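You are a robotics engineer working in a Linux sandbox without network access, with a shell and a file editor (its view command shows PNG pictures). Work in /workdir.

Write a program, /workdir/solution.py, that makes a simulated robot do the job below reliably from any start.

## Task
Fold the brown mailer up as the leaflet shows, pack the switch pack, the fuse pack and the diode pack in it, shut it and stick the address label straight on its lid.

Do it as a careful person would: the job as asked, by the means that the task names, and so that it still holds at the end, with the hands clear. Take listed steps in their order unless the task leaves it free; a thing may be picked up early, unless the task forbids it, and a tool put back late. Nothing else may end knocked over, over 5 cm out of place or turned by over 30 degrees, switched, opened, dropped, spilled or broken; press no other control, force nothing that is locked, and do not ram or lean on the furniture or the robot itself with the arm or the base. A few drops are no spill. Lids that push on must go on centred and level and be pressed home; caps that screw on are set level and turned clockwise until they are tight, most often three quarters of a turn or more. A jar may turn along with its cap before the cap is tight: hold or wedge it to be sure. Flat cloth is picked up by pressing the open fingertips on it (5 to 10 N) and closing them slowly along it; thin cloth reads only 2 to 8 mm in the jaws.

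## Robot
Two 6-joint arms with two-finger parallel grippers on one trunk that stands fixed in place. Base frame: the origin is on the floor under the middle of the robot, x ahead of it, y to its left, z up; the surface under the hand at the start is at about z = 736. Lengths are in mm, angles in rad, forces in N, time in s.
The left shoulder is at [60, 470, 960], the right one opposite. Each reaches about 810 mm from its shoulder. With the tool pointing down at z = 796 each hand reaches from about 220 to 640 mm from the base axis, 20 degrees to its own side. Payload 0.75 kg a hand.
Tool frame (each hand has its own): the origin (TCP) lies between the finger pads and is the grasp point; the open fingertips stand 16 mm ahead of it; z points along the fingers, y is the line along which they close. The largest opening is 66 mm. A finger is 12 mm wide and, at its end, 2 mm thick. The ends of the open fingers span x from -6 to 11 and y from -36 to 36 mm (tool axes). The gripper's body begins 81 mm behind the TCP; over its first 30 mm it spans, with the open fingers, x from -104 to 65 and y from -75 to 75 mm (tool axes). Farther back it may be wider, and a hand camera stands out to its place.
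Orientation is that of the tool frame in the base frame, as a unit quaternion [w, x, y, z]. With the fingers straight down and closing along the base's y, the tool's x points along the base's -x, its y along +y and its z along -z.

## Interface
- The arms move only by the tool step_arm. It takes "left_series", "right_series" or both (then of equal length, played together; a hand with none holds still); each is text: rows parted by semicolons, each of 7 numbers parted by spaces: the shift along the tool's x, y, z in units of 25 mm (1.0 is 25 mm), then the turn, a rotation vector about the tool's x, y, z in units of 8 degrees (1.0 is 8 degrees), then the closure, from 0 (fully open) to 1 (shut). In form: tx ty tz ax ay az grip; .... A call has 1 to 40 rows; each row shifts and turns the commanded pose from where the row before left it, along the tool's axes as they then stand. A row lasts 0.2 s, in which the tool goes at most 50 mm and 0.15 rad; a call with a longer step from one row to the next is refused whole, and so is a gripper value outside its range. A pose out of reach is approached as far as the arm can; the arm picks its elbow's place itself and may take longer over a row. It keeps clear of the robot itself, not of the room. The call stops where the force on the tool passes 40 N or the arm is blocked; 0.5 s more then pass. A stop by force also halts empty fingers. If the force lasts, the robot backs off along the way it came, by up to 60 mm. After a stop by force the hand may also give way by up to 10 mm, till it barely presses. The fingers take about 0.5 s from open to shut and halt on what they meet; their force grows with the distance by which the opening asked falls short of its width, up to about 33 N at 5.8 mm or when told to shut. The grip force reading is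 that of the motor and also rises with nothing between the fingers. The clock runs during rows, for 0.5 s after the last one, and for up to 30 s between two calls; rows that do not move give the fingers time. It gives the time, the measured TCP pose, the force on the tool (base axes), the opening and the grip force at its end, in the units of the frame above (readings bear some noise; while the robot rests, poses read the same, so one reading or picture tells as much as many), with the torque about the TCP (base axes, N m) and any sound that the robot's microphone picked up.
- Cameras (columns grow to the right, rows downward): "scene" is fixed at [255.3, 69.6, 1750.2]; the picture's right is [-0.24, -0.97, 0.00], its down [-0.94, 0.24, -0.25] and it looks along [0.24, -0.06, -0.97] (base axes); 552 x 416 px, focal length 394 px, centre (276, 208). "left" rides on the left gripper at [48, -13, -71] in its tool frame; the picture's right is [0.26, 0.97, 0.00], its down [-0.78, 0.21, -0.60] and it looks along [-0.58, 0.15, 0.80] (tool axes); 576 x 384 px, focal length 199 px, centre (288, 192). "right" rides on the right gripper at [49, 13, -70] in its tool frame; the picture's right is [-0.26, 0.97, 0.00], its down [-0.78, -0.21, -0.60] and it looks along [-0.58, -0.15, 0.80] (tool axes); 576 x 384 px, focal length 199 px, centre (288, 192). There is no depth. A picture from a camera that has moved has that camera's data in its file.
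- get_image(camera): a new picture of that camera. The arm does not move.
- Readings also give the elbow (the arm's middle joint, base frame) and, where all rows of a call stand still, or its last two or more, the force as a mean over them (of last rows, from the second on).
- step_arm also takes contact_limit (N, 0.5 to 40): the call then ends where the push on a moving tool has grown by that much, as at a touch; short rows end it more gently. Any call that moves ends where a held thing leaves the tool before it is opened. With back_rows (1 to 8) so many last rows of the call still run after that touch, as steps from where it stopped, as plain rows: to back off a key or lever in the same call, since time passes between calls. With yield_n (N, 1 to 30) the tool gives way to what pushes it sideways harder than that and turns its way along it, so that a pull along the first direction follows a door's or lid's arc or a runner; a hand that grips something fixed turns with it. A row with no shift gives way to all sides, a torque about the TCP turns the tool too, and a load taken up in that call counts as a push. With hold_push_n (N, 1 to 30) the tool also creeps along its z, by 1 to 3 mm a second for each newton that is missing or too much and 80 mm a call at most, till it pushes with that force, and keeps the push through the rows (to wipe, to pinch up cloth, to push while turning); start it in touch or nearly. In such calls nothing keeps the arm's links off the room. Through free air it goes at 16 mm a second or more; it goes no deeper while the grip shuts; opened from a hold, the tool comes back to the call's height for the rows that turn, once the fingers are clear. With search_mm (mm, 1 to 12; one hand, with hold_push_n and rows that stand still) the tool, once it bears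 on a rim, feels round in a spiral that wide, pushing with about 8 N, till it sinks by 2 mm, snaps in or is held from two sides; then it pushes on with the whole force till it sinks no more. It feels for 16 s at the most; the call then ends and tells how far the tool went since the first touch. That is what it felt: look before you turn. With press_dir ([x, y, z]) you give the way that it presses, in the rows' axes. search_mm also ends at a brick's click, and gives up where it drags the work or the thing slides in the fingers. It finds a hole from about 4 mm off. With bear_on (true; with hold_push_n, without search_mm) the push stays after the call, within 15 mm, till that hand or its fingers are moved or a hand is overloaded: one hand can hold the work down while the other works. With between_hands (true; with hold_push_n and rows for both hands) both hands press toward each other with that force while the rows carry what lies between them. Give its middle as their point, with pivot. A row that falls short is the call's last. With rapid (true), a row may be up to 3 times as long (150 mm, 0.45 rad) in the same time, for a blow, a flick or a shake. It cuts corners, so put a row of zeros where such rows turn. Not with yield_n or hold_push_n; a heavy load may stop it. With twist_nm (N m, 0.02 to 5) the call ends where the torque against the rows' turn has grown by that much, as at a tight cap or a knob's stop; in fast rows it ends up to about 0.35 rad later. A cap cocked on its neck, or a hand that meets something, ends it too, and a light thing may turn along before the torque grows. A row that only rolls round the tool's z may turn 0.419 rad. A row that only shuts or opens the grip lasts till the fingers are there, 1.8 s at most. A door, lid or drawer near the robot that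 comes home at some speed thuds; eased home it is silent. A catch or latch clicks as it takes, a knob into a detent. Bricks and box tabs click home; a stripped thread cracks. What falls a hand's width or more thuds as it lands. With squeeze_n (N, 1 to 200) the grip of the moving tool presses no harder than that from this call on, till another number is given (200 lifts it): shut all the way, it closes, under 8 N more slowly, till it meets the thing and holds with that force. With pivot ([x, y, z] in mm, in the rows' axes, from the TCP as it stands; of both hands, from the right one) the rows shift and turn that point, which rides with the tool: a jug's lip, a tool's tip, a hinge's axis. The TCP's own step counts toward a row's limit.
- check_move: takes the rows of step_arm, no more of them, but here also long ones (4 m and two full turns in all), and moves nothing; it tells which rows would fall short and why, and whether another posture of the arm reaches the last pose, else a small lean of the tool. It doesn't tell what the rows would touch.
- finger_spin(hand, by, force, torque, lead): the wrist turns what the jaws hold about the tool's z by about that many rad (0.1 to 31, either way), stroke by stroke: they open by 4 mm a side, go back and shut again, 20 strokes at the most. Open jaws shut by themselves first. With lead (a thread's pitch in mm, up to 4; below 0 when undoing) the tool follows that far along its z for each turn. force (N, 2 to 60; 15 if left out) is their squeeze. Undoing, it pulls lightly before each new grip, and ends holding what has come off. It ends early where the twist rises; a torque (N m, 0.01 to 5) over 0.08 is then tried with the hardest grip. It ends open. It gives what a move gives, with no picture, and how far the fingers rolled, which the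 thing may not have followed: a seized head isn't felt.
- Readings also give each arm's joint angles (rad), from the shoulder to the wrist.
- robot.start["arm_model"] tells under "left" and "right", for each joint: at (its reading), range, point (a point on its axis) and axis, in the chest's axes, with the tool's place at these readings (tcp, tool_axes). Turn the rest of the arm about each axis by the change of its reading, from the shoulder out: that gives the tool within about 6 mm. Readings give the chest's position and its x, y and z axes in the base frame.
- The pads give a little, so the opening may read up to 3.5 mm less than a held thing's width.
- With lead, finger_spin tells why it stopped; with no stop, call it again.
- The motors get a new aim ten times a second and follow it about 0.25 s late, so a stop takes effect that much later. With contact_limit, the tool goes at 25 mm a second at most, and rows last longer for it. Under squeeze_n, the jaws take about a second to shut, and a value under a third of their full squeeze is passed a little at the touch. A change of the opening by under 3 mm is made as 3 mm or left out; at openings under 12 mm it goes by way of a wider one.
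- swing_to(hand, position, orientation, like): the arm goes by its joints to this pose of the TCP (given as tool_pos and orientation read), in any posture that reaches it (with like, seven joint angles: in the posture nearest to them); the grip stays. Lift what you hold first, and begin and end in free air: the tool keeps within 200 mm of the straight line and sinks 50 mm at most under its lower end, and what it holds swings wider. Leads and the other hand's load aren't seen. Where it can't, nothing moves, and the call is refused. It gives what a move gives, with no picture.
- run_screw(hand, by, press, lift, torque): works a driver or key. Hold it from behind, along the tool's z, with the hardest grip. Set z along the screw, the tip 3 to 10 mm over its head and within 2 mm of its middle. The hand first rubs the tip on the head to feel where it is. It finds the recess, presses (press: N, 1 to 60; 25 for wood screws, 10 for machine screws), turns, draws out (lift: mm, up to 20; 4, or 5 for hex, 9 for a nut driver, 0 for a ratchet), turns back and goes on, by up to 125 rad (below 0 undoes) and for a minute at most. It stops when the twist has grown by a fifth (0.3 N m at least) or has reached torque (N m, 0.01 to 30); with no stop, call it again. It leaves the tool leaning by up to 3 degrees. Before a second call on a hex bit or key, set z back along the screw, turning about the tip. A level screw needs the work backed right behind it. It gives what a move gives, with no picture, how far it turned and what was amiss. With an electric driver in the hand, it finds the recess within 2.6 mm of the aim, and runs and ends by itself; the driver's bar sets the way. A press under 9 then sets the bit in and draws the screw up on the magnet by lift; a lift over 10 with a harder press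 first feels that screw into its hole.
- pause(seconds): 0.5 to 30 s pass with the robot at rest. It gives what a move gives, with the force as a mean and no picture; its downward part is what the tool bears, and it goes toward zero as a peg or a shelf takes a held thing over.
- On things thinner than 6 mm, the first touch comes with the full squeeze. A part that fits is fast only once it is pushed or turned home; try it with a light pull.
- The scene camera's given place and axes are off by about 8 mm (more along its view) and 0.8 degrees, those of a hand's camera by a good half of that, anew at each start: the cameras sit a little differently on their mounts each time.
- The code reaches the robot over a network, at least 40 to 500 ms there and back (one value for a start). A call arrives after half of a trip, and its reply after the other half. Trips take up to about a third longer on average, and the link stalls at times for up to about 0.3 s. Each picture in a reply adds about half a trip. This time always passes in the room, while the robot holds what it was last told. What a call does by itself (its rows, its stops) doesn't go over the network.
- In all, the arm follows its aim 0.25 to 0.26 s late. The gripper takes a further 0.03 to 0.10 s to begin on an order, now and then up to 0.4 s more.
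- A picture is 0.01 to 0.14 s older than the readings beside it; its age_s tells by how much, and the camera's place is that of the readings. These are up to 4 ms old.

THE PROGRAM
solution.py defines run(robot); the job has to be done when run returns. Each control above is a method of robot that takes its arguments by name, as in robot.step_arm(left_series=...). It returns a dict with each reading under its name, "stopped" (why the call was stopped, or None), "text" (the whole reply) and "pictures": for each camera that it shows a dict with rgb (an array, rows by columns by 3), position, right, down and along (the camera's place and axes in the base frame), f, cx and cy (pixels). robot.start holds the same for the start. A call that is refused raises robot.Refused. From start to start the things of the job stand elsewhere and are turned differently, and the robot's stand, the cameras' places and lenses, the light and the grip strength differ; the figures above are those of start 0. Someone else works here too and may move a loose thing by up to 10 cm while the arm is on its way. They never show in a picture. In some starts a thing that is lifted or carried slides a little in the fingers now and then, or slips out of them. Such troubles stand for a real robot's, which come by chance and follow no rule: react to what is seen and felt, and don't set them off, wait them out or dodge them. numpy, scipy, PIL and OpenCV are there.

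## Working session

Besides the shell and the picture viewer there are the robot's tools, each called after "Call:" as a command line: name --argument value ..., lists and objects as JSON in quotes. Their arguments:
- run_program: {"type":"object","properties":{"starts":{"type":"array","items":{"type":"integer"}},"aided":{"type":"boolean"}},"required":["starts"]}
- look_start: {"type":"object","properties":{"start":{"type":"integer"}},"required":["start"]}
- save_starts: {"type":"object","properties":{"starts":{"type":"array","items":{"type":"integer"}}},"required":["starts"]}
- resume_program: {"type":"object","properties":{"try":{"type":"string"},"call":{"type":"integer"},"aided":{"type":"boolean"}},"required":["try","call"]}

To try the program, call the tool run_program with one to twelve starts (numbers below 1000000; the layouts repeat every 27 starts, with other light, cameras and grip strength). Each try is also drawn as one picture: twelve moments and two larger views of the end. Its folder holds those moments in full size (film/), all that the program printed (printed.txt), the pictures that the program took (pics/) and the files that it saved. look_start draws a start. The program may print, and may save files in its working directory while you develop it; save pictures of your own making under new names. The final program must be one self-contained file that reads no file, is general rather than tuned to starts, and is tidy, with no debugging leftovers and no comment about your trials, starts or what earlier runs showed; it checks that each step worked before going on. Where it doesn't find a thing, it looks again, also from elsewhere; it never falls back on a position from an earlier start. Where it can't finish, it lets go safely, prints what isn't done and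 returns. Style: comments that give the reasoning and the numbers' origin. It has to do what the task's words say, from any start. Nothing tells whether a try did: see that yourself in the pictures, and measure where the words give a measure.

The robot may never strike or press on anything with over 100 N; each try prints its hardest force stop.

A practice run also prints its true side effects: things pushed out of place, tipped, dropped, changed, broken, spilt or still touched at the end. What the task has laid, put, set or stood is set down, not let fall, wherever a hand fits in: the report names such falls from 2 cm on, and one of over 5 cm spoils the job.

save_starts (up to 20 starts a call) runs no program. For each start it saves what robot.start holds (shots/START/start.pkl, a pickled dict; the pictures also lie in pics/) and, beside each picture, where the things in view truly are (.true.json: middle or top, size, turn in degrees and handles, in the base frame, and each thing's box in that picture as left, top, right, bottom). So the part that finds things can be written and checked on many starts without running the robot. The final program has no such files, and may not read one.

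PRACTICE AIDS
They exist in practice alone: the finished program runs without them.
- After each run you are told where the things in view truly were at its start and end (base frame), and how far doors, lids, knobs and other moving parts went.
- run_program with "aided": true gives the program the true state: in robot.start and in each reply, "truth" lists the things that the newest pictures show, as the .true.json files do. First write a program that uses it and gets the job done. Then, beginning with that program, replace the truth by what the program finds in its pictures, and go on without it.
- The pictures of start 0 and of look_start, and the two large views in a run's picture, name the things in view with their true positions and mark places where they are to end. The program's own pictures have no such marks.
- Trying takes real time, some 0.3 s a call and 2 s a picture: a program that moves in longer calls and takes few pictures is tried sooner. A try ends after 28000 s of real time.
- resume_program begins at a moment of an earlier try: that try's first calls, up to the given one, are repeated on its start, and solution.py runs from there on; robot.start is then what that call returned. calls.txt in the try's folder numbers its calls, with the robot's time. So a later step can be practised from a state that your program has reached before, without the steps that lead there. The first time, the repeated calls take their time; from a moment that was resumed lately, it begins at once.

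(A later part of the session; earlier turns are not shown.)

Call:
run_program --starts '[165,167,171,172,173,175,178,182,184,185,187,188]' --aided true

```text
start 165: the program crashed; ended at 1413 s after 706 calls; force stops 0; side effects: none; picture: runs/155_start165/film.png
truly, at the start (base frame, mm): brown mailer middle [399.0, -246.0, 748.0], turned 127.0 degrees; switch pack middle [320.0, 92.0, 754.0], turned -71.0 degrees; brown mailer inside top [395.0, -248.0, 749.0], turned 127.0 degrees; fuse pack middle [334.0, -12.0, 754.0], turned -93.0 degrees; diode pack middle [455.0, 13.0, 754.0], turned 143.0 degrees; address label middle [518.0, -1.0, 821.0], turned -92.0 degrees; brown mailer left back ear middle [396.0, -377.0, 748.0], turned to 0.0 degrees (shut 90.0, open 0.0); brown mailer back wall middle [332.0, -296.0, 748.0], turned to -0.0 degrees (shut 90.0, open 0.0); brown mailer left outer wall middle [468.0, -338.0, 748.0], turned to -0.0 degrees (shut 90.0, open 0.0); brown mailer left wall top middle [489.0, -365.0, 748.0], turned to -0.0 degrees (shut 90.0, open 0.0); brown mailer right inner wall middle [288.0, -99.0, 748.0], turned to -0.0 degrees (shut 90.0, open 0.0); brown mailer left lid wing middle [325.0, -421.0, 748.0], turned to 0.0 degrees (shut 90.0, open 0.0); brown mailer lid middle [268.0, -345.0, 748.0], turned to -0.0 degrees (shut 90.0, open 0.0); brown mailer left front ear middle [526.0, -278.0, 748.0], turned to -0.0 degrees (shut 90.0, open 0.0); brown mailer left inner wall middle [510.0, -392.0, 748.0], turned to -0.0 degrees (shut 90.0, open 0.0); brown mailer front wall middle [464.0, -196.0, 748.0], turned to 0.0 degrees (shut 90.0, open 0.0)
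truly, at the end (base frame, mm): address label middle [381.0, -150.0, 810.0], turned -132.0 degrees; thumb screw middle [326.0, -693.0, 805.0], turned -99.0 degrees; case cover middle [324.0, -796.0, 806.0], turned -99.0 degrees; grip clip middle [377.0, -768.0, 789.0], turned -99.0 degrees; torch body middle [324.0, -796.0, 783.0], turned -99.0 degrees; leaflet middle [609.0, -848.0, 879.0], turned -99.0 degrees
truly, parts that move: brown mailer left back ear turns from 90 (shut) to 0 (open) degrees: 0 at the start, -1.1 to 142.8 on the way, 89.4 at the end; brown mailer back wall turns from 90 (shut) to 0 (open) degrees: -0 at the start, -0 to 137.2 on the way, 91.2 at the end; brown mailer left outer wall turns from 90 (shut) to 0 (open) degrees: -0 at the start, -0 to 90.4 on the way, 89.6 at the end; brown mailer left wall top turns from 90 (shut) to 0 (open) degrees: -0 at the start, -0 to 142.4 on the way, 88.5 at the end; brown mailer right inner wall turns from 90 (shut) to 0 (open) degrees: -0 at the start, -0 to 99.1 on the way, 96 at the end; brown mailer left lid wing turns from 90 (shut) to 0 (open) degrees: 0 at the start, -2.8 to 159 on the way, 89.7 at the end; brown mailer lid turns from 90 (shut) to 0 (open) degrees: -0 at the start, -1.8 to 91.5 on the way, 91.5 at the end; brown mailer left front ear turns from 90 (shut) to 0 (open) degrees: -0 at the start, -2.8 to 123.6 on the way, 89.4 at the end
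The mailer is packed, shut and labelled.
test

start 167: the program crashed; ended at 1513 s after 707 calls; force stops 0; side effects: none; picture: runs/155_start167/film.png
truly, at the start (base frame, mm): brown mailer middle [483.0, -220.0, 749.0], turned -131.0 degrees; switch pack middle [357.0, 49.0, 756.0], turned 148.0 degrees; brown mailer inside top [486.0, -223.0, 751.0], turned -131.0 degrees; fuse pack middle [453.0, 124.0, 756.0], turned 171.0 degrees; diode pack middle [320.0, 213.0, 756.0], turned -158.0 degrees; address label middle [577.0, 152.0, 823.0], turned -78.0 degrees; brown mailer right front ear middle [355.0, -245.0, 749.0], turned to -0.0 degrees (shut 90.0, open 0.0); brown mailer front wall middle [421.0, -167.0, 749.0], turned to 0.0 degrees (shut 90.0, open 0.0); brown mailer right outer wall middle [408.0, -308.0, 749.0], turned to -0.0 degrees (shut 90.0, open 0.0); brown mailer right wall top middle [386.0, -334.0, 749.0], turned to -0.0 degrees (shut 90.0, open 0.0); brown mailer right inner wall middle [364.0, -360.0, 749.0], turned to -0.0 degrees (shut 90.0, open 0.0); brown mailer left front ear middle [488.0, -90.0, 749.0], turned to -0.0 degrees (shut 90.0, open 0.0); brown mailer right back ear middle [478.0, -351.0, 749.0], turned to 0.0 degrees (shut 90.0, open 0.0); brown mailer back wall middle [546.0, -275.0, 749.0], turned to -0.0 degrees (shut 90.0, open 0.0); brown mailer left outer wall middle [558.0, -133.0, 749.0], turned to -0.0 degrees (shut 90.0, open 0.0); brown mailer left wall top middle [581.0, -107.0, 749.0], turned to -0.0 degrees (shut 90.0, open 0.0)
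truly, at the end (base frame, mm): address label middle [409.0, -184.0, 812.0], turned -131.0 degrees; thumb screw middle [514.0, -593.0, 806.0], turned -87.0 degrees; thumb screw middle [522.0, -735.0, 806.0], turned -87.0 degrees; case cover middle [534.0, -694.0, 807.0], turned -87.0 degrees; torch body middle [534.0, -694.0, 785.0], turned -87.0 degrees; grip clip middle [580.0, -655.0, 791.0], turned -87.0 degrees; scrap tray middle [406.0, -898.0, 760.0], turned -87.0 degrees
truly, parts that move: brown mailer right front ear turns from 90 (shut) to 0 (open) degrees: -0 at the start, -2.7 to 129.3 on the way, 89.4 at the end; brown mailer front wall turns from 90 (shut) to 0 (open) degrees: 0 at the start, -0.1 to 136.8 on the way, 89.2 at the end; brown mailer right outer wall turns from 90 (shut) to 0 (open) degrees: -0 at the start, -0.8 to 90.4 on the way, 89.6 at the end; brown mailer right wall top turns from 90 (shut) to 0 (open) degrees: -0 at the start, -0 to 140.1 on the way, 83.9 at the end; brown mailer right inner wall turns from 90 (shut) to 0 (open) degrees: -0 at the start, -0 to 99 on the way, 95.4 at the end; brown mailer left front ear turns from 90 (shut) to 0 (open) degrees: -0 at the start, -3 to 126.9 on the way, 89.4 at the end; brown mailer right back ear turns from 90 (shut) to 0 (open) degrees: 0 at the start, -5.2 to 142.1 on the way, 89.5 at the end; brown mailer back wall turns from 90 (shut) to 0 (open) degrees: -0 at the start, -0 to 138.3 on the way, 91.2 at the end
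The mailer is packed, shut and labelled.
test

start 171: the program crashed; ended at 2087 s after 916 calls; force stops 1, the hardest at 46 N; side effects: none; picture: runs/155_start171/film.png
truly, at the start (base frame, mm): brown mailer middle [379.0, -299.0, 732.0], turned 157.0 degrees; switch pack middle [401.0, 29.0, 739.0], turned 160.0 degrees; brown mailer inside top [377.0, -303.0, 734.0], turned 157.0 degrees; fuse pack middle [546.0, -18.0, 739.0], turned -43.0 degrees; diode pack middle [387.0, -66.0, 739.0], turned 131.0 degrees; address label middle [585.0, -59.0, 806.0], turned -107.0 degrees; brown mailer back wall middle [346.0, -375.0, 732.0], turned to -0.0 degrees (shut 90.0, open 0.0); brown mailer right back ear middle [252.0, -333.0, 732.0], turned to 0.0 degrees (shut 90.0, open 0.0); brown mailer right outer wall middle [273.0, -253.0, 732.0], turned to -0.0 degrees (shut 90.0, open 0.0); brown mailer right wall top middle [241.0, -239.0, 732.0], turned to -0.0 degrees (shut 90.0, open 0.0); brown mailer lid middle [313.0, -450.0, 732.0], turned to -0.0 degrees (shut 90.0, open 0.0); brown mailer right lid wing middle [226.0, -412.0, 732.0], turned to 0.0 degrees (shut 90.0, open 0.0); brown mailer front wall middle [412.0, -223.0, 732.0], turned to 0.0 degrees (shut 90.0, open 0.0); brown mailer right front ear middle [317.0, -183.0, 732.0], turned to -0.0 degrees (shut 90.0, open 0.0); brown mailer right inner wall middle [210.0, -226.0, 732.0], turned to -0.0 degrees (shut 90.0, open 0.0); brown mailer left back ear middle [441.0, -415.0, 732.0], turned to 0.0 degrees (shut 90.0, open 0.0)
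truly, at the end (base frame, mm): address label middle [366.0, -207.0, 795.0], turned -134.0 degrees; thumb screw middle [311.0, -775.0, 789.0], turned -104.0 degrees; case cover middle [300.0, -878.0, 790.0], turned -104.0 degrees; grip clip middle [355.0, -854.0, 774.0], turned -104.0 degrees; torch body middle [300.0, -878.0, 768.0], turned -104.0 degrees; brown mailer right wall top middle [319.0, -244.0, 796.0], turned to 83.2 degrees (shut 90.0, open 0.0)
truly, parts that move: brown mailer back wall turns from 90 (shut) to 0 (open) degrees: -0 at the start, -0 to 138.5 on the way, 91.2 at the end; brown mailer right back ear turns from 90 (shut) to 0 (open) degrees: 0 at the start, -5.5 to 143.8 on the way, 89.5 at the end; brown mailer right outer wall turns from 90 (shut) to 0 (open) degrees: -0 at the start, -0 to 90.4 on the way, 89.6 at the end; brown mailer right wall top turns from 90 (shut) to 0 (open) degrees: -0 at the start, -0.1 to 139.2 on the way, 83.2 at the end; brown mailer lid turns from 90 (shut) to 0 (open) degrees: -0 at the start, -2.2 to 91.5 on the way, 91.5 at the end; brown mailer right lid wing turns from 90 (shut) to 0 (open) degrees: 0 at the start, 0 to 158.8 on the way, 90.4 at the end; brown mailer front wall turns from 90 (shut) to 0 (open) degrees: 0 at the start, 0 to 137.3 on the way, 89.2 at the end; brown mailer right front ear turns from 90 (shut) to 0 (open) degrees: -0 at the start, -3.4 to 133.8 on the way, 89.4 at the end
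The mailer is packed, shut and labelled.
test

start 172: the program crashed; ended at 1348 s after 709 calls; force stops 0; side effects: none; picture: runs/155_start172/film.png
truly, at the start (base frame, mm): brown mailer middle [457.0, -106.0, 750.0], turned -119.0 degrees; switch pack middle [339.0, 181.0, 756.0], turned -123.0 degrees; brown mailer inside top [460.0, -108.0, 751.0], turned -119.0 degrees; fuse pack middle [539.0, 165.0, 756.0], turned -89.0 degrees; diode pack middle [536.0, 258.0, 756.0], turned 163.0 degrees; address label middle [605.0, 203.0, 824.0], turned -117.0 degrees; brown mailer right front ear middle [336.0, -157.0, 750.0], turned to -0.0 degrees (shut 90.0, open 0.0); brown mailer front wall middle [384.0, -67.0, 750.0], turned to 0.0 degrees (shut 90.0, open 0.0); brown mailer right outer wall middle [402.0, -207.0, 750.0], turned to -0.0 degrees (shut 90.0, open 0.0); brown mailer right wall top middle [385.0, -238.0, 750.0], turned to -0.0 degrees (shut 90.0, open 0.0); brown mailer right inner wall middle [369.0, -268.0, 750.0], turned to -0.0 degrees (shut 90.0, open 0.0); brown mailer right back ear middle [480.0, -235.0, 750.0], turned to 0.0 degrees (shut 90.0, open 0.0); brown mailer left front ear middle [434.0, 23.0, 750.0], turned to -0.0 degrees (shut 90.0, open 0.0); brown mailer back wall middle [530.0, -146.0, 750.0], turned to -0.0 degrees (shut 90.0, open 0.0); brown mailer left outer wall middle [512.0, -5.0, 750.0], turned to -0.0 degrees (shut 90.0, open 0.0); label feeder middle [658.0, 175.0, 786.0], turned -117.0 degrees
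truly, at the end (base frame, mm): address label middle [429.0, -103.0, 812.0], turned -131.0 degrees; thumb screw middle [476.0, -575.0, 807.0], turned -95.0 degrees; thumb screw middle [464.0, -716.0, 807.0], turned -95.0 degrees; case cover middle [482.0, -677.0, 808.0], turned -95.0 degrees; torch body middle [482.0, -677.0, 785.0], turned -95.0 degrees; grip clip middle [532.0, -646.0, 792.0], turned -95.0 degrees; scrap tray middle [326.0, -861.0, 761.0], turned -95.0 degrees; dead battery middle [524.0, -884.0, 763.0], turned -89.0 degrees
truly, parts that move: brown mailer right front ear turns from 90 (shut) to 0 (open) degrees: -0 at the start, -2.3 to 130.2 on the way, 89.4 at the end; brown mailer front wall turns from 90 (shut) to 0 (open) degrees: 0 at the start, 0 to 136.4 on the way, 89.2 at the end; brown mailer right outer wall turns from 90 (shut) to 0 (open) degrees: -0 at the start, -0 to 90.4 on the way, 89.6 at the end; brown mailer right wall top turns from 90 (shut) to 0 (open) degrees: -0 at the start, -0.1 to 142.1 on the way, 84.4 at the end; brown mailer right inner wall turns from 90 (shut) to 0 (open) degrees: -0 at the start, -0 to 99.2 on the way, 94.9 at the end; brown mailer right back ear turns from 90 (shut) to 0 (open) degrees: 0 at the start, -1 to 145.8 on the way, 89.5 at the end; brown mailer left front ear turns from 90 (shut) to 0 (open) degrees: -0 at the start, -2.4 to 123.3 on the way, 89.4 at the end; brown mailer back wall turns from 90 (shut) to 0 (open) degrees: -0 at the start, -0 to 138.4 on the way, 91.2 at the end
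The mailer is packed, shut and labelled.
test

start 173: the program crashed; ended at 1289 s after 652 calls; force stops 0; side effects: none; picture: runs/155_start173/film.png
truly, at the start (base frame, mm): brown mailer middle [380.0, -49.0, 745.0], turned 160.0 degrees; switch pack middle [290.0, 185.0, 752.0], turned -105.0 degrees; brown mailer inside top [379.0, -53.0, 747.0], turned 160.0 degrees; fuse pack middle [281.0, 330.0, 752.0], turned 118.0 degrees; diode pack middle [354.0, 261.0, 752.0], turned 87.0 degrees; address label middle [459.0, 206.0, 819.0], turned -93.0 degrees; brown mailer right outer wall middle [272.0, -10.0, 745.0], turned to -0.0 degrees (shut 90.0, open 0.0); brown mailer right wall top middle [239.0, 2.0, 745.0], turned to -0.0 degrees (shut 90.0, open 0.0); brown mailer right back ear middle [256.0, -91.0, 745.0], turned to 0.0 degrees (shut 90.0, open 0.0); brown mailer right inner wall middle [207.0, 13.0, 745.0], turned to -0.0 degrees (shut 90.0, open 0.0); brown mailer right front ear middle [311.0, 62.0, 745.0], turned to -0.0 degrees (shut 90.0, open 0.0); brown mailer back wall middle [352.0, -127.0, 745.0], turned to -0.0 degrees (shut 90.0, open 0.0); brown mailer front wall middle [408.0, 29.0, 745.0], turned to 0.0 degrees (shut 90.0, open 0.0); label feeder middle [518.0, 203.0, 781.0], turned -93.0 degrees; brown mailer right lid wing middle [235.0, -171.0, 745.0], turned to 0.0 degrees (shut 90.0, open 0.0); brown mailer lid middle [324.0, -204.0, 745.0], turned to -0.0 degrees (shut 90.0, open 0.0)
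truly, at the end (base frame, mm): address label middle [388.0, -170.0, 808.0], turned -129.0 degrees; thumb screw middle [514.0, -608.0, 802.0], turned -82.0 degrees; case cover middle [523.0, -566.0, 803.0], turned -82.0 degrees; thumb screw middle [494.0, -467.0, 802.0], turned -82.0 degrees; scrap tray middle [412.0, -779.0, 756.0], turned -82.0 degrees; torch body middle [523.0, -566.0, 781.0], turned -82.0 degrees; grip clip middle [565.0, -524.0, 787.0], turned -82.0 degrees; label feeder middle [518.0, 203.0, 781.0], turned -93.0 degrees; dead battery middle [611.0, -758.0, 759.0], turned -76.0 degrees
truly, parts that move: brown mailer right outer wall turns from 90 (shut) to 0 (open) degrees: -0 at the start, -0.3 to 90.4 on the way, 89.6 at the end; brown mailer right wall top turns from 90 (shut) to 0 (open) degrees: -0 at the start, -0 to 141.7 on the way, 83.3 at the end; brown mailer right back ear turns from 90 (shut) to 0 (open) degrees: 0 at the start, -1 to 143.7 on the way, 89.5 at the end; brown mailer right inner wall turns from 90 (shut) to 0 (open) degrees: -0 at the start, -0 to 100.1 on the way, 96 at the end; brown mailer right front ear turns from 90 (shut) to 0 (open) degrees: -0 at the start, -2 to 130.6 on the way, 89.4 at the end; brown mailer back wall turns from 90 (shut) to 0 (open) degrees: -0 at the start, -0 to 138.9 on the way, 91.2 at the end; brown mailer front wall turns from 90 (shut) to 0 (open) degrees: 0 at the start, 0 to 136 on the way, 89.2 at the end; brown mailer right lid wing turns from 90 (shut) to 0 (open) degrees: 0 at the start, -0.1 to 158.1 on the way, 89.2 at the end
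The mailer is packed, shut and labelled.
test

start 175: the program crashed; ended at 1331 s after 682 calls; force stops 1, the hardest at 40 N; side effects: none; picture: runs/155_start175/film.png
truly, at the start (base frame, mm): brown mailer middle [419.0, -147.0, 736.0], turned -131.0 degrees; switch pack middle [273.0, 19.0, 743.0], turned -135.0 degrees; brown mailer inside top [422.0, -150.0, 738.0], turned -131.0 degrees; fuse pack middle [461.0, 137.0, 743.0], turned 32.0 degrees; diode pack middle [353.0, 20.0, 743.0], turned 109.0 degrees; address label middle [568.0, 155.0, 810.0], turned -104.0 degrees; brown mailer right outer wall middle [343.0, -233.0, 736.0], turned to -0.0 degrees (shut 90.0, open 0.0); brown mailer right wall top middle [320.0, -260.0, 736.0], turned to -0.0 degrees (shut 90.0, open 0.0); brown mailer right front ear middle [290.0, -170.0, 736.0], turned to -0.0 degrees (shut 90.0, open 0.0); brown mailer right back ear middle [413.0, -278.0, 736.0], turned to 0.0 degrees (shut 90.0, open 0.0); brown mailer front wall middle [357.0, -92.0, 736.0], turned to 0.0 degrees (shut 90.0, open 0.0); brown mailer right inner wall middle [298.0, -285.0, 736.0], turned to -0.0 degrees (shut 90.0, open 0.0); brown mailer back wall middle [482.0, -202.0, 736.0], turned to -0.0 degrees (shut 90.0, open 0.0); brown mailer right lid wing middle [480.0, -327.0, 736.0], turned to 0.0 degrees (shut 90.0, open 0.0); brown mailer left front ear middle [426.0, -16.0, 736.0], turned to -0.0 degrees (shut 90.0, open 0.0); brown mailer lid middle [543.0, -256.0, 736.0], turned to -0.0 degrees (shut 90.0, open 0.0)
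truly, at the end (base frame, mm): address label middle [440.0, -134.0, 799.0], turned -126.0 degrees; thumb screw middle [456.0, -596.0, 793.0], turned -90.0 degrees; thumb screw middle [456.0, -737.0, 793.0], turned -90.0 degrees; case cover middle [471.0, -697.0, 794.0], turned -90.0 degrees; torch body middle [471.0, -697.0, 772.0], turned -90.0 degrees; grip clip middle [518.0, -662.0, 778.0], turned -90.0 degrees; scrap tray middle [331.0, -893.0, 747.0], turned -90.0 degrees
truly, parts that move: brown mailer right outer wall turns from 90 (shut) to 0 (open) degrees: -0 at the start, -3.1 to 90.4 on the way, 89.6 at the end; brown mailer right wall top turns from 90 (shut) to 0 (open) degrees: -0 at the start, -0 to 139.3 on the way, 83 at the end; brown mailer right front ear turns from 90 (shut) to 0 (open) degrees: -0 at the start, -2 to 131.2 on the way, 89.4 at the end; brown mailer right back ear turns from 90 (shut) to 0 (open) degrees: 0 at the start, -5.7 to 138.9 on the way, 89.5 at the end; brown mailer front wall turns from 90 (shut) to 0 (open) degrees: 0 at the start, -0.2 to 136 on the way, 89.2 at the end; brown mailer right inner wall turns from 90 (shut) to 0 (open) degrees: -0 at the start, -0 to 99.7 on the way, 96.3 at the end; brown mailer back wall turns from 90 (shut) to 0 (open) degrees: -0 at the start, -0 to 138.5 on the way, 91.2 at the end; brown mailer right lid wing turns from 90 (shut) to 0 (open) degrees: 0 at the start, 0 to 159.4 on the way, 90.2 at the end
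The mailer is packed, shut and labelled.
test

start 178: the program crashed; ended at 1581 s after 660 calls; force stops 0; side effects: none; picture: runs/155_start178/film.png
truly, at the start (base frame, mm): brown mailer middle [369.0, -177.0, 748.0], turned -93.0 degrees; switch pack middle [350.0, 144.0, 754.0], turned 66.0 degrees; brown mailer inside top [373.0, -177.0, 749.0], turned -93.0 degrees; fuse pack middle [280.0, 39.0, 754.0], turned -117.0 degrees; diode pack middle [448.0, 97.0, 754.0], turned 146.0 degrees; address label middle [530.0, 132.0, 822.0], turned -115.0 degrees; brown mailer left inner wall middle [380.0, 7.0, 748.0], turned to -0.0 degrees (shut 90.0, open 0.0); label feeder middle [585.0, 107.0, 784.0], turned -115.0 degrees; brown mailer front wall middle [286.0, -172.0, 748.0], turned to 0.0 degrees (shut 90.0, open 0.0); brown mailer left wall top middle [378.0, -27.0, 748.0], turned to -0.0 degrees (shut 90.0, open 0.0); brown mailer right front ear middle [281.0, -274.0, 748.0], turned to -0.0 degrees (shut 90.0, open 0.0); brown mailer left front ear middle [293.0, -70.0, 748.0], turned to -0.0 degrees (shut 90.0, open 0.0); brown mailer right outer wall middle [362.0, -291.0, 748.0], turned to -0.0 degrees (shut 90.0, open 0.0); brown mailer left outer wall middle [375.0, -62.0, 748.0], turned to -0.0 degrees (shut 90.0, open 0.0); brown mailer back wall middle [452.0, -182.0, 748.0], turned to -0.0 degrees (shut 90.0, open 0.0); brown mailer right wall top middle [360.0, -326.0, 748.0], turned to -0.0 degrees (shut 90.0, open 0.0)
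truly, at the end (base frame, mm): address label middle [399.0, -171.0, 810.0], turned -129.0 degrees; thumb screw middle [382.0, -625.0, 805.0], turned -96.0 degrees; case cover middle [386.0, -728.0, 806.0], turned -96.0 degrees; thumb screw middle [367.0, -766.0, 805.0], turned -96.0 degrees; grip clip middle [437.0, -697.0, 790.0], turned -96.0 degrees; torch body middle [386.0, -728.0, 783.0], turned -96.0 degrees; scrap tray middle [227.0, -908.0, 759.0], turned -96.0 degrees; dead battery middle [425.0, -935.0, 761.0], turned -90.0 degrees; leaflet middle [673.0, -764.0, 879.0], turned -96.0 degrees
truly, parts that move: brown mailer left inner wall turns from 90 (shut) to 0 (open) degrees: -0 at the start, -0 to 95.9 on the way, 85.9 at the end; brown mailer front wall turns from 90 (shut) to 0 (open) degrees: 0 at the start, 0 to 135.8 on the way, 89.2 at the end; brown mailer left wall top turns from 90 (shut) to 0 (open) degrees: -0 at the start, -0.1 to 139.9 on the way, 93.4 at the end; brown mailer right front ear turns from 90 (shut) to 0 (open) degrees: -0 at the start, -1.8 to 141 on the way, 89.4 at the end; brown mailer left front ear turns from 90 (shut) to 0 (open) degrees: -0 at the start, -1.8 to 123.7 on the way, 89.4 at the end; brown mailer right outer wall turns from 90 (shut) to 0 (open) degrees: -0 at the start, -0 to 90.4 on the way, 89.6 at the end; brown mailer left outer wall turns from 90 (shut) to 0 (open) degrees: -0 at the start, -0 to 90.4 on the way, 89.6 at the end; brown mailer back wall turns from 90 (shut) to 0 (open) degrees: -0 at the start, -0 to 139.4 on the way, 91.2 at the end
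The mailer is packed, shut and labelled.
test

start 182: the program crashed; ended at 1716 s after 951 calls; force stops 0; side effects: none; picture: runs/155_start182/film.png
truly, at the start (base frame, mm): brown mailer middle [334.0, -261.0, 738.0], turned -115.0 degrees; switch pack middle [325.0, -55.0, 745.0], turned -101.0 degrees; brown mailer inside top [338.0, -263.0, 740.0], turned -115.0 degrees; fuse pack middle [424.0, -11.0, 745.0], turned 173.0 degrees; diode pack middle [343.0, 75.0, 745.0], turned 162.0 degrees; address label middle [498.0, -41.0, 812.0], turned -98.0 degrees; brown mailer right back ear middle [364.0, -389.0, 738.0], turned to 0.0 degrees (shut 90.0, open 0.0); brown mailer right outer wall middle [285.0, -365.0, 738.0], turned to -0.0 degrees (shut 90.0, open 0.0); brown mailer right wall top middle [270.0, -397.0, 738.0], turned to -0.0 degrees (shut 90.0, open 0.0); brown mailer back wall middle [409.0, -297.0, 738.0], turned to -0.0 degrees (shut 90.0, open 0.0); brown mailer right lid wing middle [442.0, -418.0, 738.0], turned to 0.0 degrees (shut 90.0, open 0.0); brown mailer right inner wall middle [255.0, -427.0, 738.0], turned to -0.0 degrees (shut 90.0, open 0.0); brown mailer lid middle [483.0, -332.0, 738.0], turned to -0.0 degrees (shut 90.0, open 0.0); brown mailer right front ear middle [216.0, -319.0, 738.0], turned to -0.0 degrees (shut 90.0, open 0.0); brown mailer front wall middle [260.0, -226.0, 738.0], turned to 0.0 degrees (shut 90.0, open 0.0); brown mailer left back ear middle [452.0, -204.0, 738.0], turned to 0.0 degrees (shut 90.0, open 0.0)
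truly, at the end (base frame, mm): address label middle [346.0, -206.0, 801.0], turned -148.0 degrees; thumb screw middle [378.0, -712.0, 795.0], turned -96.0 degrees; case cover middle [382.0, -814.0, 796.0], turned -96.0 degrees; thumb screw middle [364.0, -853.0, 795.0], turned -96.0 degrees; grip clip middle [433.0, -783.0, 780.0], turned -96.0 degrees; torch body middle [382.0, -814.0, 773.0], turned -96.0 degrees; brown mailer right wall top middle [292.0, -234.0, 802.0], turned to 83.7 degrees (shut 90.0, open 0.0)
truly, parts that move: brown mailer right back ear turns from 90 (shut) to 0 (open) degrees: 0 at the start, -8.4 to 126.9 on the way, 89.5 at the end; brown mailer right outer wall turns from 90 (shut) to 0 (open) degrees: -0 at the start, -0 to 90.3 on the way, 89.6 at the end; brown mailer right wall top turns from 90 (shut) to 0 (open) degrees: -0 at the start, -0.1 to 141.6 on the way, 83.7 at the end; brown mailer back wall turns from 90 (shut) to 0 (open) degrees: -0 at the start, -0 to 140.3 on the way, 91.2 at the end; brown mailer right lid wing turns from 90 (shut) to 0 (open) degrees: 0 at the start, -0.1 to 161.9 on the way, 91.6 at the end; brown mailer right inner wall turns from 90 (shut) to 0 (open) degrees: -0 at the start, -0 to 99.5 on the way, 95.6 at the end; brown mailer lid turns from 90 (shut) to 0 (open) degrees: -0 at the start, -1.6 to 91.5 on the way, 91.5 at the end; brown mailer right front ear turns from 90 (shut) to 0 (open) degrees: -0 at the start, -1.4 to 129.6 on the way, 89.4 at the end
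The mailer is packed, shut and labelled.
test

start 184: the program crashed; ended at 1448 s after 736 calls; force stops 0; side effects: none; picture: runs/155_start184/film.png
truly, at the start (base frame, mm): brown mailer middle [358.0, -180.0, 748.0], turned -52.0 degrees; switch pack middle [293.0, 75.0, 754.0], turned -25.0 degrees; brown mailer inside top [362.0, -177.0, 749.0], turned -52.0 degrees; fuse pack middle [444.0, 155.0, 754.0], turned 133.0 degrees; diode pack middle [285.0, 176.0, 754.0], turned 164.0 degrees; address label middle [537.0, 183.0, 821.0], turned -72.0 degrees; brown mailer left outer wall middle [288.0, -89.0, 748.0], turned to -0.0 degrees (shut 90.0, open 0.0); brown mailer left back ear middle [360.0, -49.0, 748.0], turned to 0.0 degrees (shut 90.0, open 0.0); brown mailer back wall middle [424.0, -129.0, 748.0], turned to -0.0 degrees (shut 90.0, open 0.0); brown mailer left wall top middle [267.0, -61.0, 748.0], turned to -0.0 degrees (shut 90.0, open 0.0); brown mailer left front ear middle [231.0, -149.0, 748.0], turned to -0.0 degrees (shut 90.0, open 0.0); brown mailer front wall middle [293.0, -230.0, 748.0], turned to 0.0 degrees (shut 90.0, open 0.0); brown mailer left inner wall middle [246.0, -34.0, 748.0], turned to -0.0 degrees (shut 90.0, open 0.0); brown mailer left lid wing middle [430.0, -4.0, 748.0], turned to 0.0 degrees (shut 90.0, open 0.0); brown mailer right outer wall middle [429.0, -271.0, 748.0], turned to -0.0 degrees (shut 90.0, open 0.0); brown mailer lid middle [489.0, -79.0, 748.0], turned to -0.0 degrees (shut 90.0, open 0.0)
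truly, at the end (base frame, mm): address label middle [470.0, -107.0, 810.0], turned -136.0 degrees; thumb screw middle [499.0, -590.0, 805.0], turned -87.0 degrees; thumb screw middle [507.0, -731.0, 805.0], turned -87.0 degrees; case cover middle [519.0, -690.0, 806.0], turned -87.0 degrees; torch body middle [519.0, -690.0, 783.0], turned -87.0 degrees; grip clip middle [564.0, -652.0, 789.0], turned -87.0 degrees; scrap tray middle [391.0, -894.0, 759.0], turned -87.0 degrees
truly, parts that move: brown mailer left outer wall turns from 90 (shut) to 0 (open) degrees: -0 at the start, -0.4 to 90.4 on the way, 89.6 at the end; brown mailer left back ear turns from 90 (shut) to 0 (open) degrees: 0 at the start, -1 to 142.1 on the way, 89.4 at the end; brown mailer back wall turns from 90 (shut) to 0 (open) degrees: -0 at the start, -0 to 140.2 on the way, 91.2 at the end; brown mailer left wall top turns from 90 (shut) to 0 (open) degrees: -0 at the start, -0.1 to 144.5 on the way, 94.8 at the end; brown mailer left front ear turns from 90 (shut) to 0 (open) degrees: -0 at the start, -2.3 to 123.3 on the way, 89.4 at the end; brown mailer front wall turns from 90 (shut) to 0 (open) degrees: 0 at the start, 0 to 136.3 on the way, 89.2 at the end; brown mailer left inner wall turns from 90 (shut) to 0 (open) degrees: -0 at the start, -0 to 96 on the way, 84.5 at the end; brown mailer left lid wing turns from 90 (shut) to 0 (open) degrees: 0 at the start, -2.6 to 161.3 on the way, 91 at the end
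The mailer is packed, shut and labelled.
test

start 185: the program crashed; ended at 1562 s after 810 calls; force stops 0; side effects: none; picture: runs/155_start185/film.png
truly, at the start (base frame, mm): brown mailer middle [281.0, -240.0, 742.0], turned -111.0 degrees; switch pack middle [320.0, 112.0, 749.0], turned 13.0 degrees; brown mailer inside top [285.0, -242.0, 744.0], turned -111.0 degrees; fuse pack middle [433.0, 129.0, 749.0], turned -102.0 degrees; diode pack middle [232.0, 27.0, 749.0], turned -20.0 degrees; address label middle [483.0, 74.0, 816.0], turned -117.0 degrees; brown mailer left outer wall middle [321.0, -133.0, 742.0], turned to -0.0 degrees (shut 90.0, open 0.0); brown mailer left wall top middle [334.0, -100.0, 742.0], turned to -0.0 degrees (shut 90.0, open 0.0); brown mailer left front ear middle [241.0, -116.0, 742.0], turned to -0.0 degrees (shut 90.0, open 0.0); brown mailer left inner wall middle [346.0, -68.0, 742.0], turned to -0.0 degrees (shut 90.0, open 0.0); brown mailer left back ear middle [393.0, -173.0, 742.0], turned to 0.0 degrees (shut 90.0, open 0.0); brown mailer front wall middle [204.0, -211.0, 742.0], turned to 0.0 degrees (shut 90.0, open 0.0); brown mailer back wall middle [359.0, -270.0, 742.0], turned to -0.0 degrees (shut 90.0, open 0.0); label feeder middle [536.0, 47.0, 778.0], turned -117.0 degrees; brown mailer left lid wing middle [468.0, -209.0, 742.0], turned to 0.0 degrees (shut 90.0, open 0.0); brown mailer right outer wall middle [240.0, -348.0, 742.0], turned to -0.0 degrees (shut 90.0, open 0.0)
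truly, at the end (base frame, mm): address label middle [324.0, -144.0, 805.0], turned 160.0 degrees; thumb screw middle [221.0, -678.0, 799.0], turned -105.0 degrees; grip clip middle [264.0, -757.0, 784.0], turned -105.0 degrees; case cover middle [209.0, -780.0, 800.0], turned -105.0 degrees; thumb screw middle [185.0, -815.0, 799.0], turned -105.0 degrees; torch body middle [209.0, -780.0, 777.0], turned -105.0 degrees; leaflet middle [488.0, -859.0, 873.0], turned -105.0 degrees
truly, parts that move: brown mailer left outer wall turns from 90 (shut) to 0 (open) degrees: -0 at the start, -0 to 90.4 on the way, 89.6 at the end; brown mailer left wall top turns from 90 (shut) to 0 (open) degrees: -0 at the start, -0.1 to 148.3 on the way, 89.6 at the end; brown mailer left front ear turns from 90 (shut) to 0 (open) degrees: -0 at the start, -2.4 to 141.3 on the way, 89.4 at the end; brown mailer left inner wall turns from 90 (shut) to 0 (open) degrees: -0 at the start, -0 to 92.7 on the way, 89.7 at the end; brown mailer left back ear turns from 90 (shut) to 0 (open) degrees: 0 at the start, -1 to 141 on the way, 89.4 at the end; brown mailer front wall turns from 90 (shut) to 0 (open) degrees: 0 at the start, 0 to 136.3 on the way, 89.2 at the end; brown mailer back wall turns from 90 (shut) to 0 (open) degrees: -0 at the start, -0 to 139.5 on the way, 91.2 at the end; brown mailer left lid wing turns from 90 (shut) to 0 (open) degrees: 0 at the start, -3 to 159.5 on the way, 90.2 at the end
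The mailer is packed, shut and labelled.
test

start 187: the program crashed; ended at 1681 s after 901 calls; force stops 0; side effects: none; picture: runs/155_start187/film.png
truly, at the start (base frame, mm): brown mailer middle [262.0, -189.0, 737.0], turned -125.0 degrees; switch pack middle [292.0, 118.0, 743.0], turned 124.0 degrees; brown mailer inside top [265.0, -191.0, 738.0], turned -125.0 degrees; fuse pack middle [269.0, 33.0, 743.0], turned -149.0 degrees; diode pack middle [483.0, -74.0, 743.0], turned 64.0 degrees; address label middle [424.0, 85.0, 811.0], turned -111.0 degrees; brown mailer tuck flap middle [460.0, -328.0, 737.0], turned to -0.0 degrees (shut 90.0, open 0.0); label feeder middle [480.0, 63.0, 773.0], turned -111.0 degrees; brown mailer lid middle [396.0, -284.0, 737.0], turned to -0.0 degrees (shut 90.0, open 0.0); leaflet middle [688.0, -389.0, 868.0], turned -98.0 degrees; brown mailer right lid wing middle [342.0, -361.0, 737.0], turned to 0.0 degrees (shut 90.0, open 0.0); brown mailer left inner wall middle [367.0, -39.0, 737.0], turned to -0.0 degrees (shut 90.0, open 0.0); brown mailer left lid wing middle [451.0, -206.0, 737.0], turned to 0.0 degrees (shut 90.0, open 0.0); brown mailer left wall top middle [348.0, -66.0, 737.0], turned to -0.0 degrees (shut 90.0, open 0.0); brown mailer back wall middle [330.0, -237.0, 737.0], turned to -0.0 degrees (shut 90.0, open 0.0); brown mailer left front ear middle [254.0, -58.0, 737.0], turned to -0.0 degrees (shut 90.0, open 0.0)
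truly, at the end (base frame, mm): address label middle [295.0, -120.0, 800.0], turned -121.0 degrees; thumb screw middle [293.0, -696.0, 794.0], turned -100.0 degrees; case cover middle [289.0, -799.0, 795.0], turned -100.0 degrees; grip clip middle [342.0, -772.0, 779.0], turned -100.0 degrees; torch body middle [289.0, -799.0, 772.0], turned -100.0 degrees; leaflet middle [573.0, -855.0, 868.0], turned -100.0 degrees
truly, parts that move: brown mailer tuck flap turns from 90 (shut) to 0 (open) degrees: -0 at the start, -0.8 to 88.2 on the way, 88.1 at the end; brown mailer lid turns from 90 (shut) to 0 (open) degrees: -0 at the start, -2.3 to 91.5 on the way, 91.5 at the end; brown mailer right lid wing turns from 90 (shut) to 0 (open) degrees: 0 at the start, 0 to 162.4 on the way, 91.7 at the end; brown mailer left inner wall turns from 90 (shut) to 0 (open) degrees: -0 at the start, -0 to 90.6 on the way, 84.6 at the end; brown mailer left lid wing turns from 90 (shut) to 0 (open) degrees: 0 at the start, -2.5 to 159.1 on the way, 89.1 at the end; brown mailer left wall top turns from 90 (shut) to 0 (open) degrees: -0 at the start, -0.1 to 138.3 on the way, 94.8 at the end; brown mailer back wall turns from 90 (shut) to 0 (open) degrees: -0 at the start, -0 to 140.7 on the way, 91.2 at the end; brown mailer left front ear turns from 90 (shut) to 0 (open) degrees: -0 at the start, -3.1 to 146.8 on the way, 89.4 at the end
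The mailer is packed, shut and labelled.
test

start 188: the program crashed; ended at 1838 s after 923 calls; force stops 0; side effects: none; picture: runs/155_start188/film.png
truly, at the start (base frame, mm): brown mailer middle [447.0, -224.0, 748.0], turned 62.0 degrees; switch pack middle [328.0, 55.0, 754.0], turned -16.0 degrees; brown mailer inside top [444.0, -222.0, 749.0], turned 62.0 degrees; fuse pack middle [441.0, 29.0, 754.0], turned 133.0 degrees; diode pack middle [349.0, 140.0, 754.0], turned 109.0 degrees; address label middle [514.0, 126.0, 822.0], turned -86.0 degrees; brown mailer back wall middle [374.0, -186.0, 748.0], turned to -0.0 degrees (shut 90.0, open 0.0); brown mailer left back ear middle [327.0, -277.0, 748.0], turned to 0.0 degrees (shut 90.0, open 0.0); brown mailer lid middle [302.0, -148.0, 748.0], turned to -0.0 degrees (shut 90.0, open 0.0); brown mailer left lid wing middle [258.0, -232.0, 748.0], turned to 0.0 degrees (shut 90.0, open 0.0); brown mailer left outer wall middle [394.0, -326.0, 748.0], turned to -0.0 degrees (shut 90.0, open 0.0); brown mailer left wall top middle [377.0, -357.0, 748.0], turned to -0.0 degrees (shut 90.0, open 0.0); brown mailer right back ear middle [423.0, -96.0, 748.0], turned to 0.0 degrees (shut 90.0, open 0.0); brown mailer right lid wing middle [347.0, -64.0, 748.0], turned to 0.0 degrees (shut 90.0, open 0.0); brown mailer tuck flap middle [233.0, -111.0, 748.0], turned to -0.0 degrees (shut 90.0, open 0.0); brown mailer left inner wall middle [362.0, -387.0, 748.0], turned to -0.0 degrees (shut 90.0, open 0.0)
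truly, at the end (base frame, mm): address label middle [416.0, -96.0, 820.0], turned -128.0 degrees; case cover middle [547.0, -745.0, 806.0], turned -85.0 degrees; thumb screw middle [536.0, -786.0, 805.0], turned -85.0 degrees; torch body middle [547.0, -745.0, 783.0], turned -85.0 degrees; grip clip middle [591.0, -705.0, 790.0], turned -85.0 degrees
truly, parts that move: brown mailer back wall turns from 90 (shut) to 0 (open) degrees: -0 at the start, -0 to 139.4 on the way, 91.1 at the end; brown mailer left back ear turns from 90 (shut) to 0 (open) degrees: 0 at the start, -0.9 to 142.4 on the way, 89.5 at the end; brown mailer lid turns from 90 (shut) to 0 (open) degrees: -0 at the start, -1.8 to 91.5 on the way, 78.8 at the end; brown mailer left lid wing turns from 90 (shut) to 0 (open) degrees: 0 at the start, -3.8 to 159.2 on the way, 89.4 at the end; brown mailer left outer wall turns from 90 (shut) to 0 (open) degrees: -0 at the start, -0 to 90.4 on the way, 89.6 at the end; brown mailer left wall top turns from 90 (shut) to 0 (open) degrees: -0 at the start, -0 to 142.1 on the way, 94.7 at the end; brown mailer right back ear turns from 90 (shut) to 0 (open) degrees: 0 at the start, -6.7 to 139.8 on the way, 81.9 at the end; brown mailer right lid wing turns from 90 (shut) to 0 (open) degrees: 0 at the start, 0 to 160.8 on the way, 79.4 at the end
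The mailer is packed, shut and labelled.
test
```

```bash
cd /workdir && ./j.sh 155_start188 | tail -70; ls runs/155_start188
```

```text
== 155_start188
room pick59l f[444,27]>[415,170] pick70l s[330,54]>[266,161]
75 tip blank up @79 > B38 tip38
101 front wall t @114 > F81 tip0
126 back wall t @139 > B81
160 R back ear t @173 > B76 RBe83
194 crease R wall top @198 > Rt79
216 R front ear @220 > RFe94
239 set R side up @243 > Ro34
261 roll R side in t t @288 ERR295[B+12] > B83 RBe89 Ro89 Ri96
307 press R side home @310 > 
320 662s SETBACK it has not worked.
327 683s recover ERR327[RFe-8]
327 press R side home @330 > 
340 L back ear ERR345[F+8 Ri+11] @345 ERR351[Ri+11] > Rt74 Ri54 LBe84
370 780s recover ERR370[Ri+52 LBe-9]
370 crease L wall top @374 ERR393[F+9 B+14 Ro+39 Ri+69] > B76 RBe83 Ro51 Rt64 Ri47 Lt79
400 838s recover ERR395[F+9 B+14 Ro+39 Ri+69 d12/-3] ERR400[F+9 B+14 Ro+39 Ri+69]
400 L front ear ERR404[F+9 B+14 Ro+39 Ri+69 d12/-3] @404 ERR410[B+14 RBe+14 Ro+42 Ri+68] ERR428[F+9 B+14 RBe+16 Ro+43 Ri+68] > RBe
437 900s recover ERR430[F+9 B+14 RBe+16 Ro+43 Ri+68 d14/-4] ERR437[F+9 B+14 RBe+16 Ro+43 Ri+65 LFe+11 d12/-3]
437 roll L side in ERR441[F+9 B+14 RBe+16 Ro+43 Ri+65 LFe+11] @441 ERR452[B+15 RBe+17 Ro+44 Ri+65 LFe+11] ERR469[F+8 B+13 RBe+17 R
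476 975s recover ERR476[F+8 B+13 RBe+16 Ro+44 Ri+65 LBe+17 LFe+17 Li-10 d13/-0]
476 roll L side in ERR480[F+8 B+13 RBe+16 Ro+44 Ri+65 LBe+17 LFe+17 Li-10] @480 ERR493[B+13 RBe+17 Ro+47 Ri+63 LBe+17 LFe+17 Li-8]
514 1049s recover ERR509[F+8 B+10 RBe+15 Ro+47 Ri+63 d12/0]
514 roll L side in ERR518[F+8 B+10 RBe+15 Ro+47 Ri+63] @522 ERR531[B+10 RBe+15 Ro+47 Ri+62] ERR544[F+8 B+10 RBe+15 Ro+47 Ri+62 LBe
551 1117s recover ERR551[F+8 B+10 RBe+14 Ro+47 Ri+62 d8/-6]
551 roll L side in ERR555[F+8 B+10 RBe+14 Ro+47 Ri+62] @559 ERR569[B+9 RBe+14 Ro+48 Ri+62] click575 ERR581[Ro+48 Ri+60 LBe+16 LFe+
581 switch pack ERR584[Ro+48 Ri+60] t pick599l @602 seen[-33, 1]/89 [-30,0,10]/89/0
607 fuse pack pick615l @618 seen[2, -2]/-90 [5,-4,10]/90/0
630 diode pack pick638l @641 seen[44, 3]/-89 [49,2,10]/-89/0
646 centre seen[-39, 5]/88 [-35,3,10]/88/0 seen[-1, -3]/-88 [3,-5,10]/-88/0 seen[45, 3]/-90 [49,2,10]/-89/0
649 R wing t @665 > Rw91
689 L wing @693 > Lw90
716 crease tuck flap t @729 > tuck49
744 shut lid @748 ERR771[Ro+49 Ri+48 d42/-0] > tuck79 RFe94 Ri64 Lt95 Li85
782 1539s recover ERR775[Ro+49 Ri+48]
782 shut lid t t t @822 ERR841[RBe+8 RFe+14 Ro+76 Ri+94 Rw+9] > lid78 tuck99 RFe76 Ro14 Rt28 Ri58 Rw79
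841 press lid home @844 > 
854 1678s SETBACK it has not worked.
861 press lid home @864 ERR880[lid+12 RBe+8 RFe+14 Ro+76 Ri+94 Rw+9] > 
880 label pick887l L@[-8,-12,66] az-118 el11 r92 f0 R@[40,16,66] az90 el68 r180 f0 seen[13, 7]/0 [17,6,73]/1/10
911 dab @914
923 1838s DONE 2314s real
calls.txt
film
film.png
log.pkl
log.txt
pics
printed.txt
solution.py
state_101.gz
state_114.gz
state_126.gz
state_139.gz
state_160.gz
state_173.gz
state_194.gz
state_198.gz
state_216.gz
state_220.gz
state_239.gz
state_243.gz
state_261.gz
state_288.gz
state_307.gz
state_310.gz
state_320.gz
state_327.gz
state_330.gz
state_340.gz
state_345.gz
state_363.gz
state_370.gz
state_374.gz
state_393.gz
state_400.gz
state_404.gz
state_428.gz
state_437.gz
state_441.gz
state_469.gz
state_476.gz
state_480.gz
state_507.gz
state_51.gz
state_514.gz
state_522.gz
state_544.gz
state_551.gz
state_559.gz
state_581.gz
state_602.gz
state_607.gz
state_618.gz
state_630.gz
state_641.gz
state_646.gz
state_649.gz
state_665.gz
state_689.gz
state_693.gz
state_716.gz
state_729.gz
state_744.gz
state_748.gz
state_75.gz
state_771.gz
state_782.gz
state_79.gz
state_822.gz
state_841.gz
state_844.gz
state_854.gz
state_861.gz
state_864.gz
state_880.gz
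state_911.gz
state_914.gz
```

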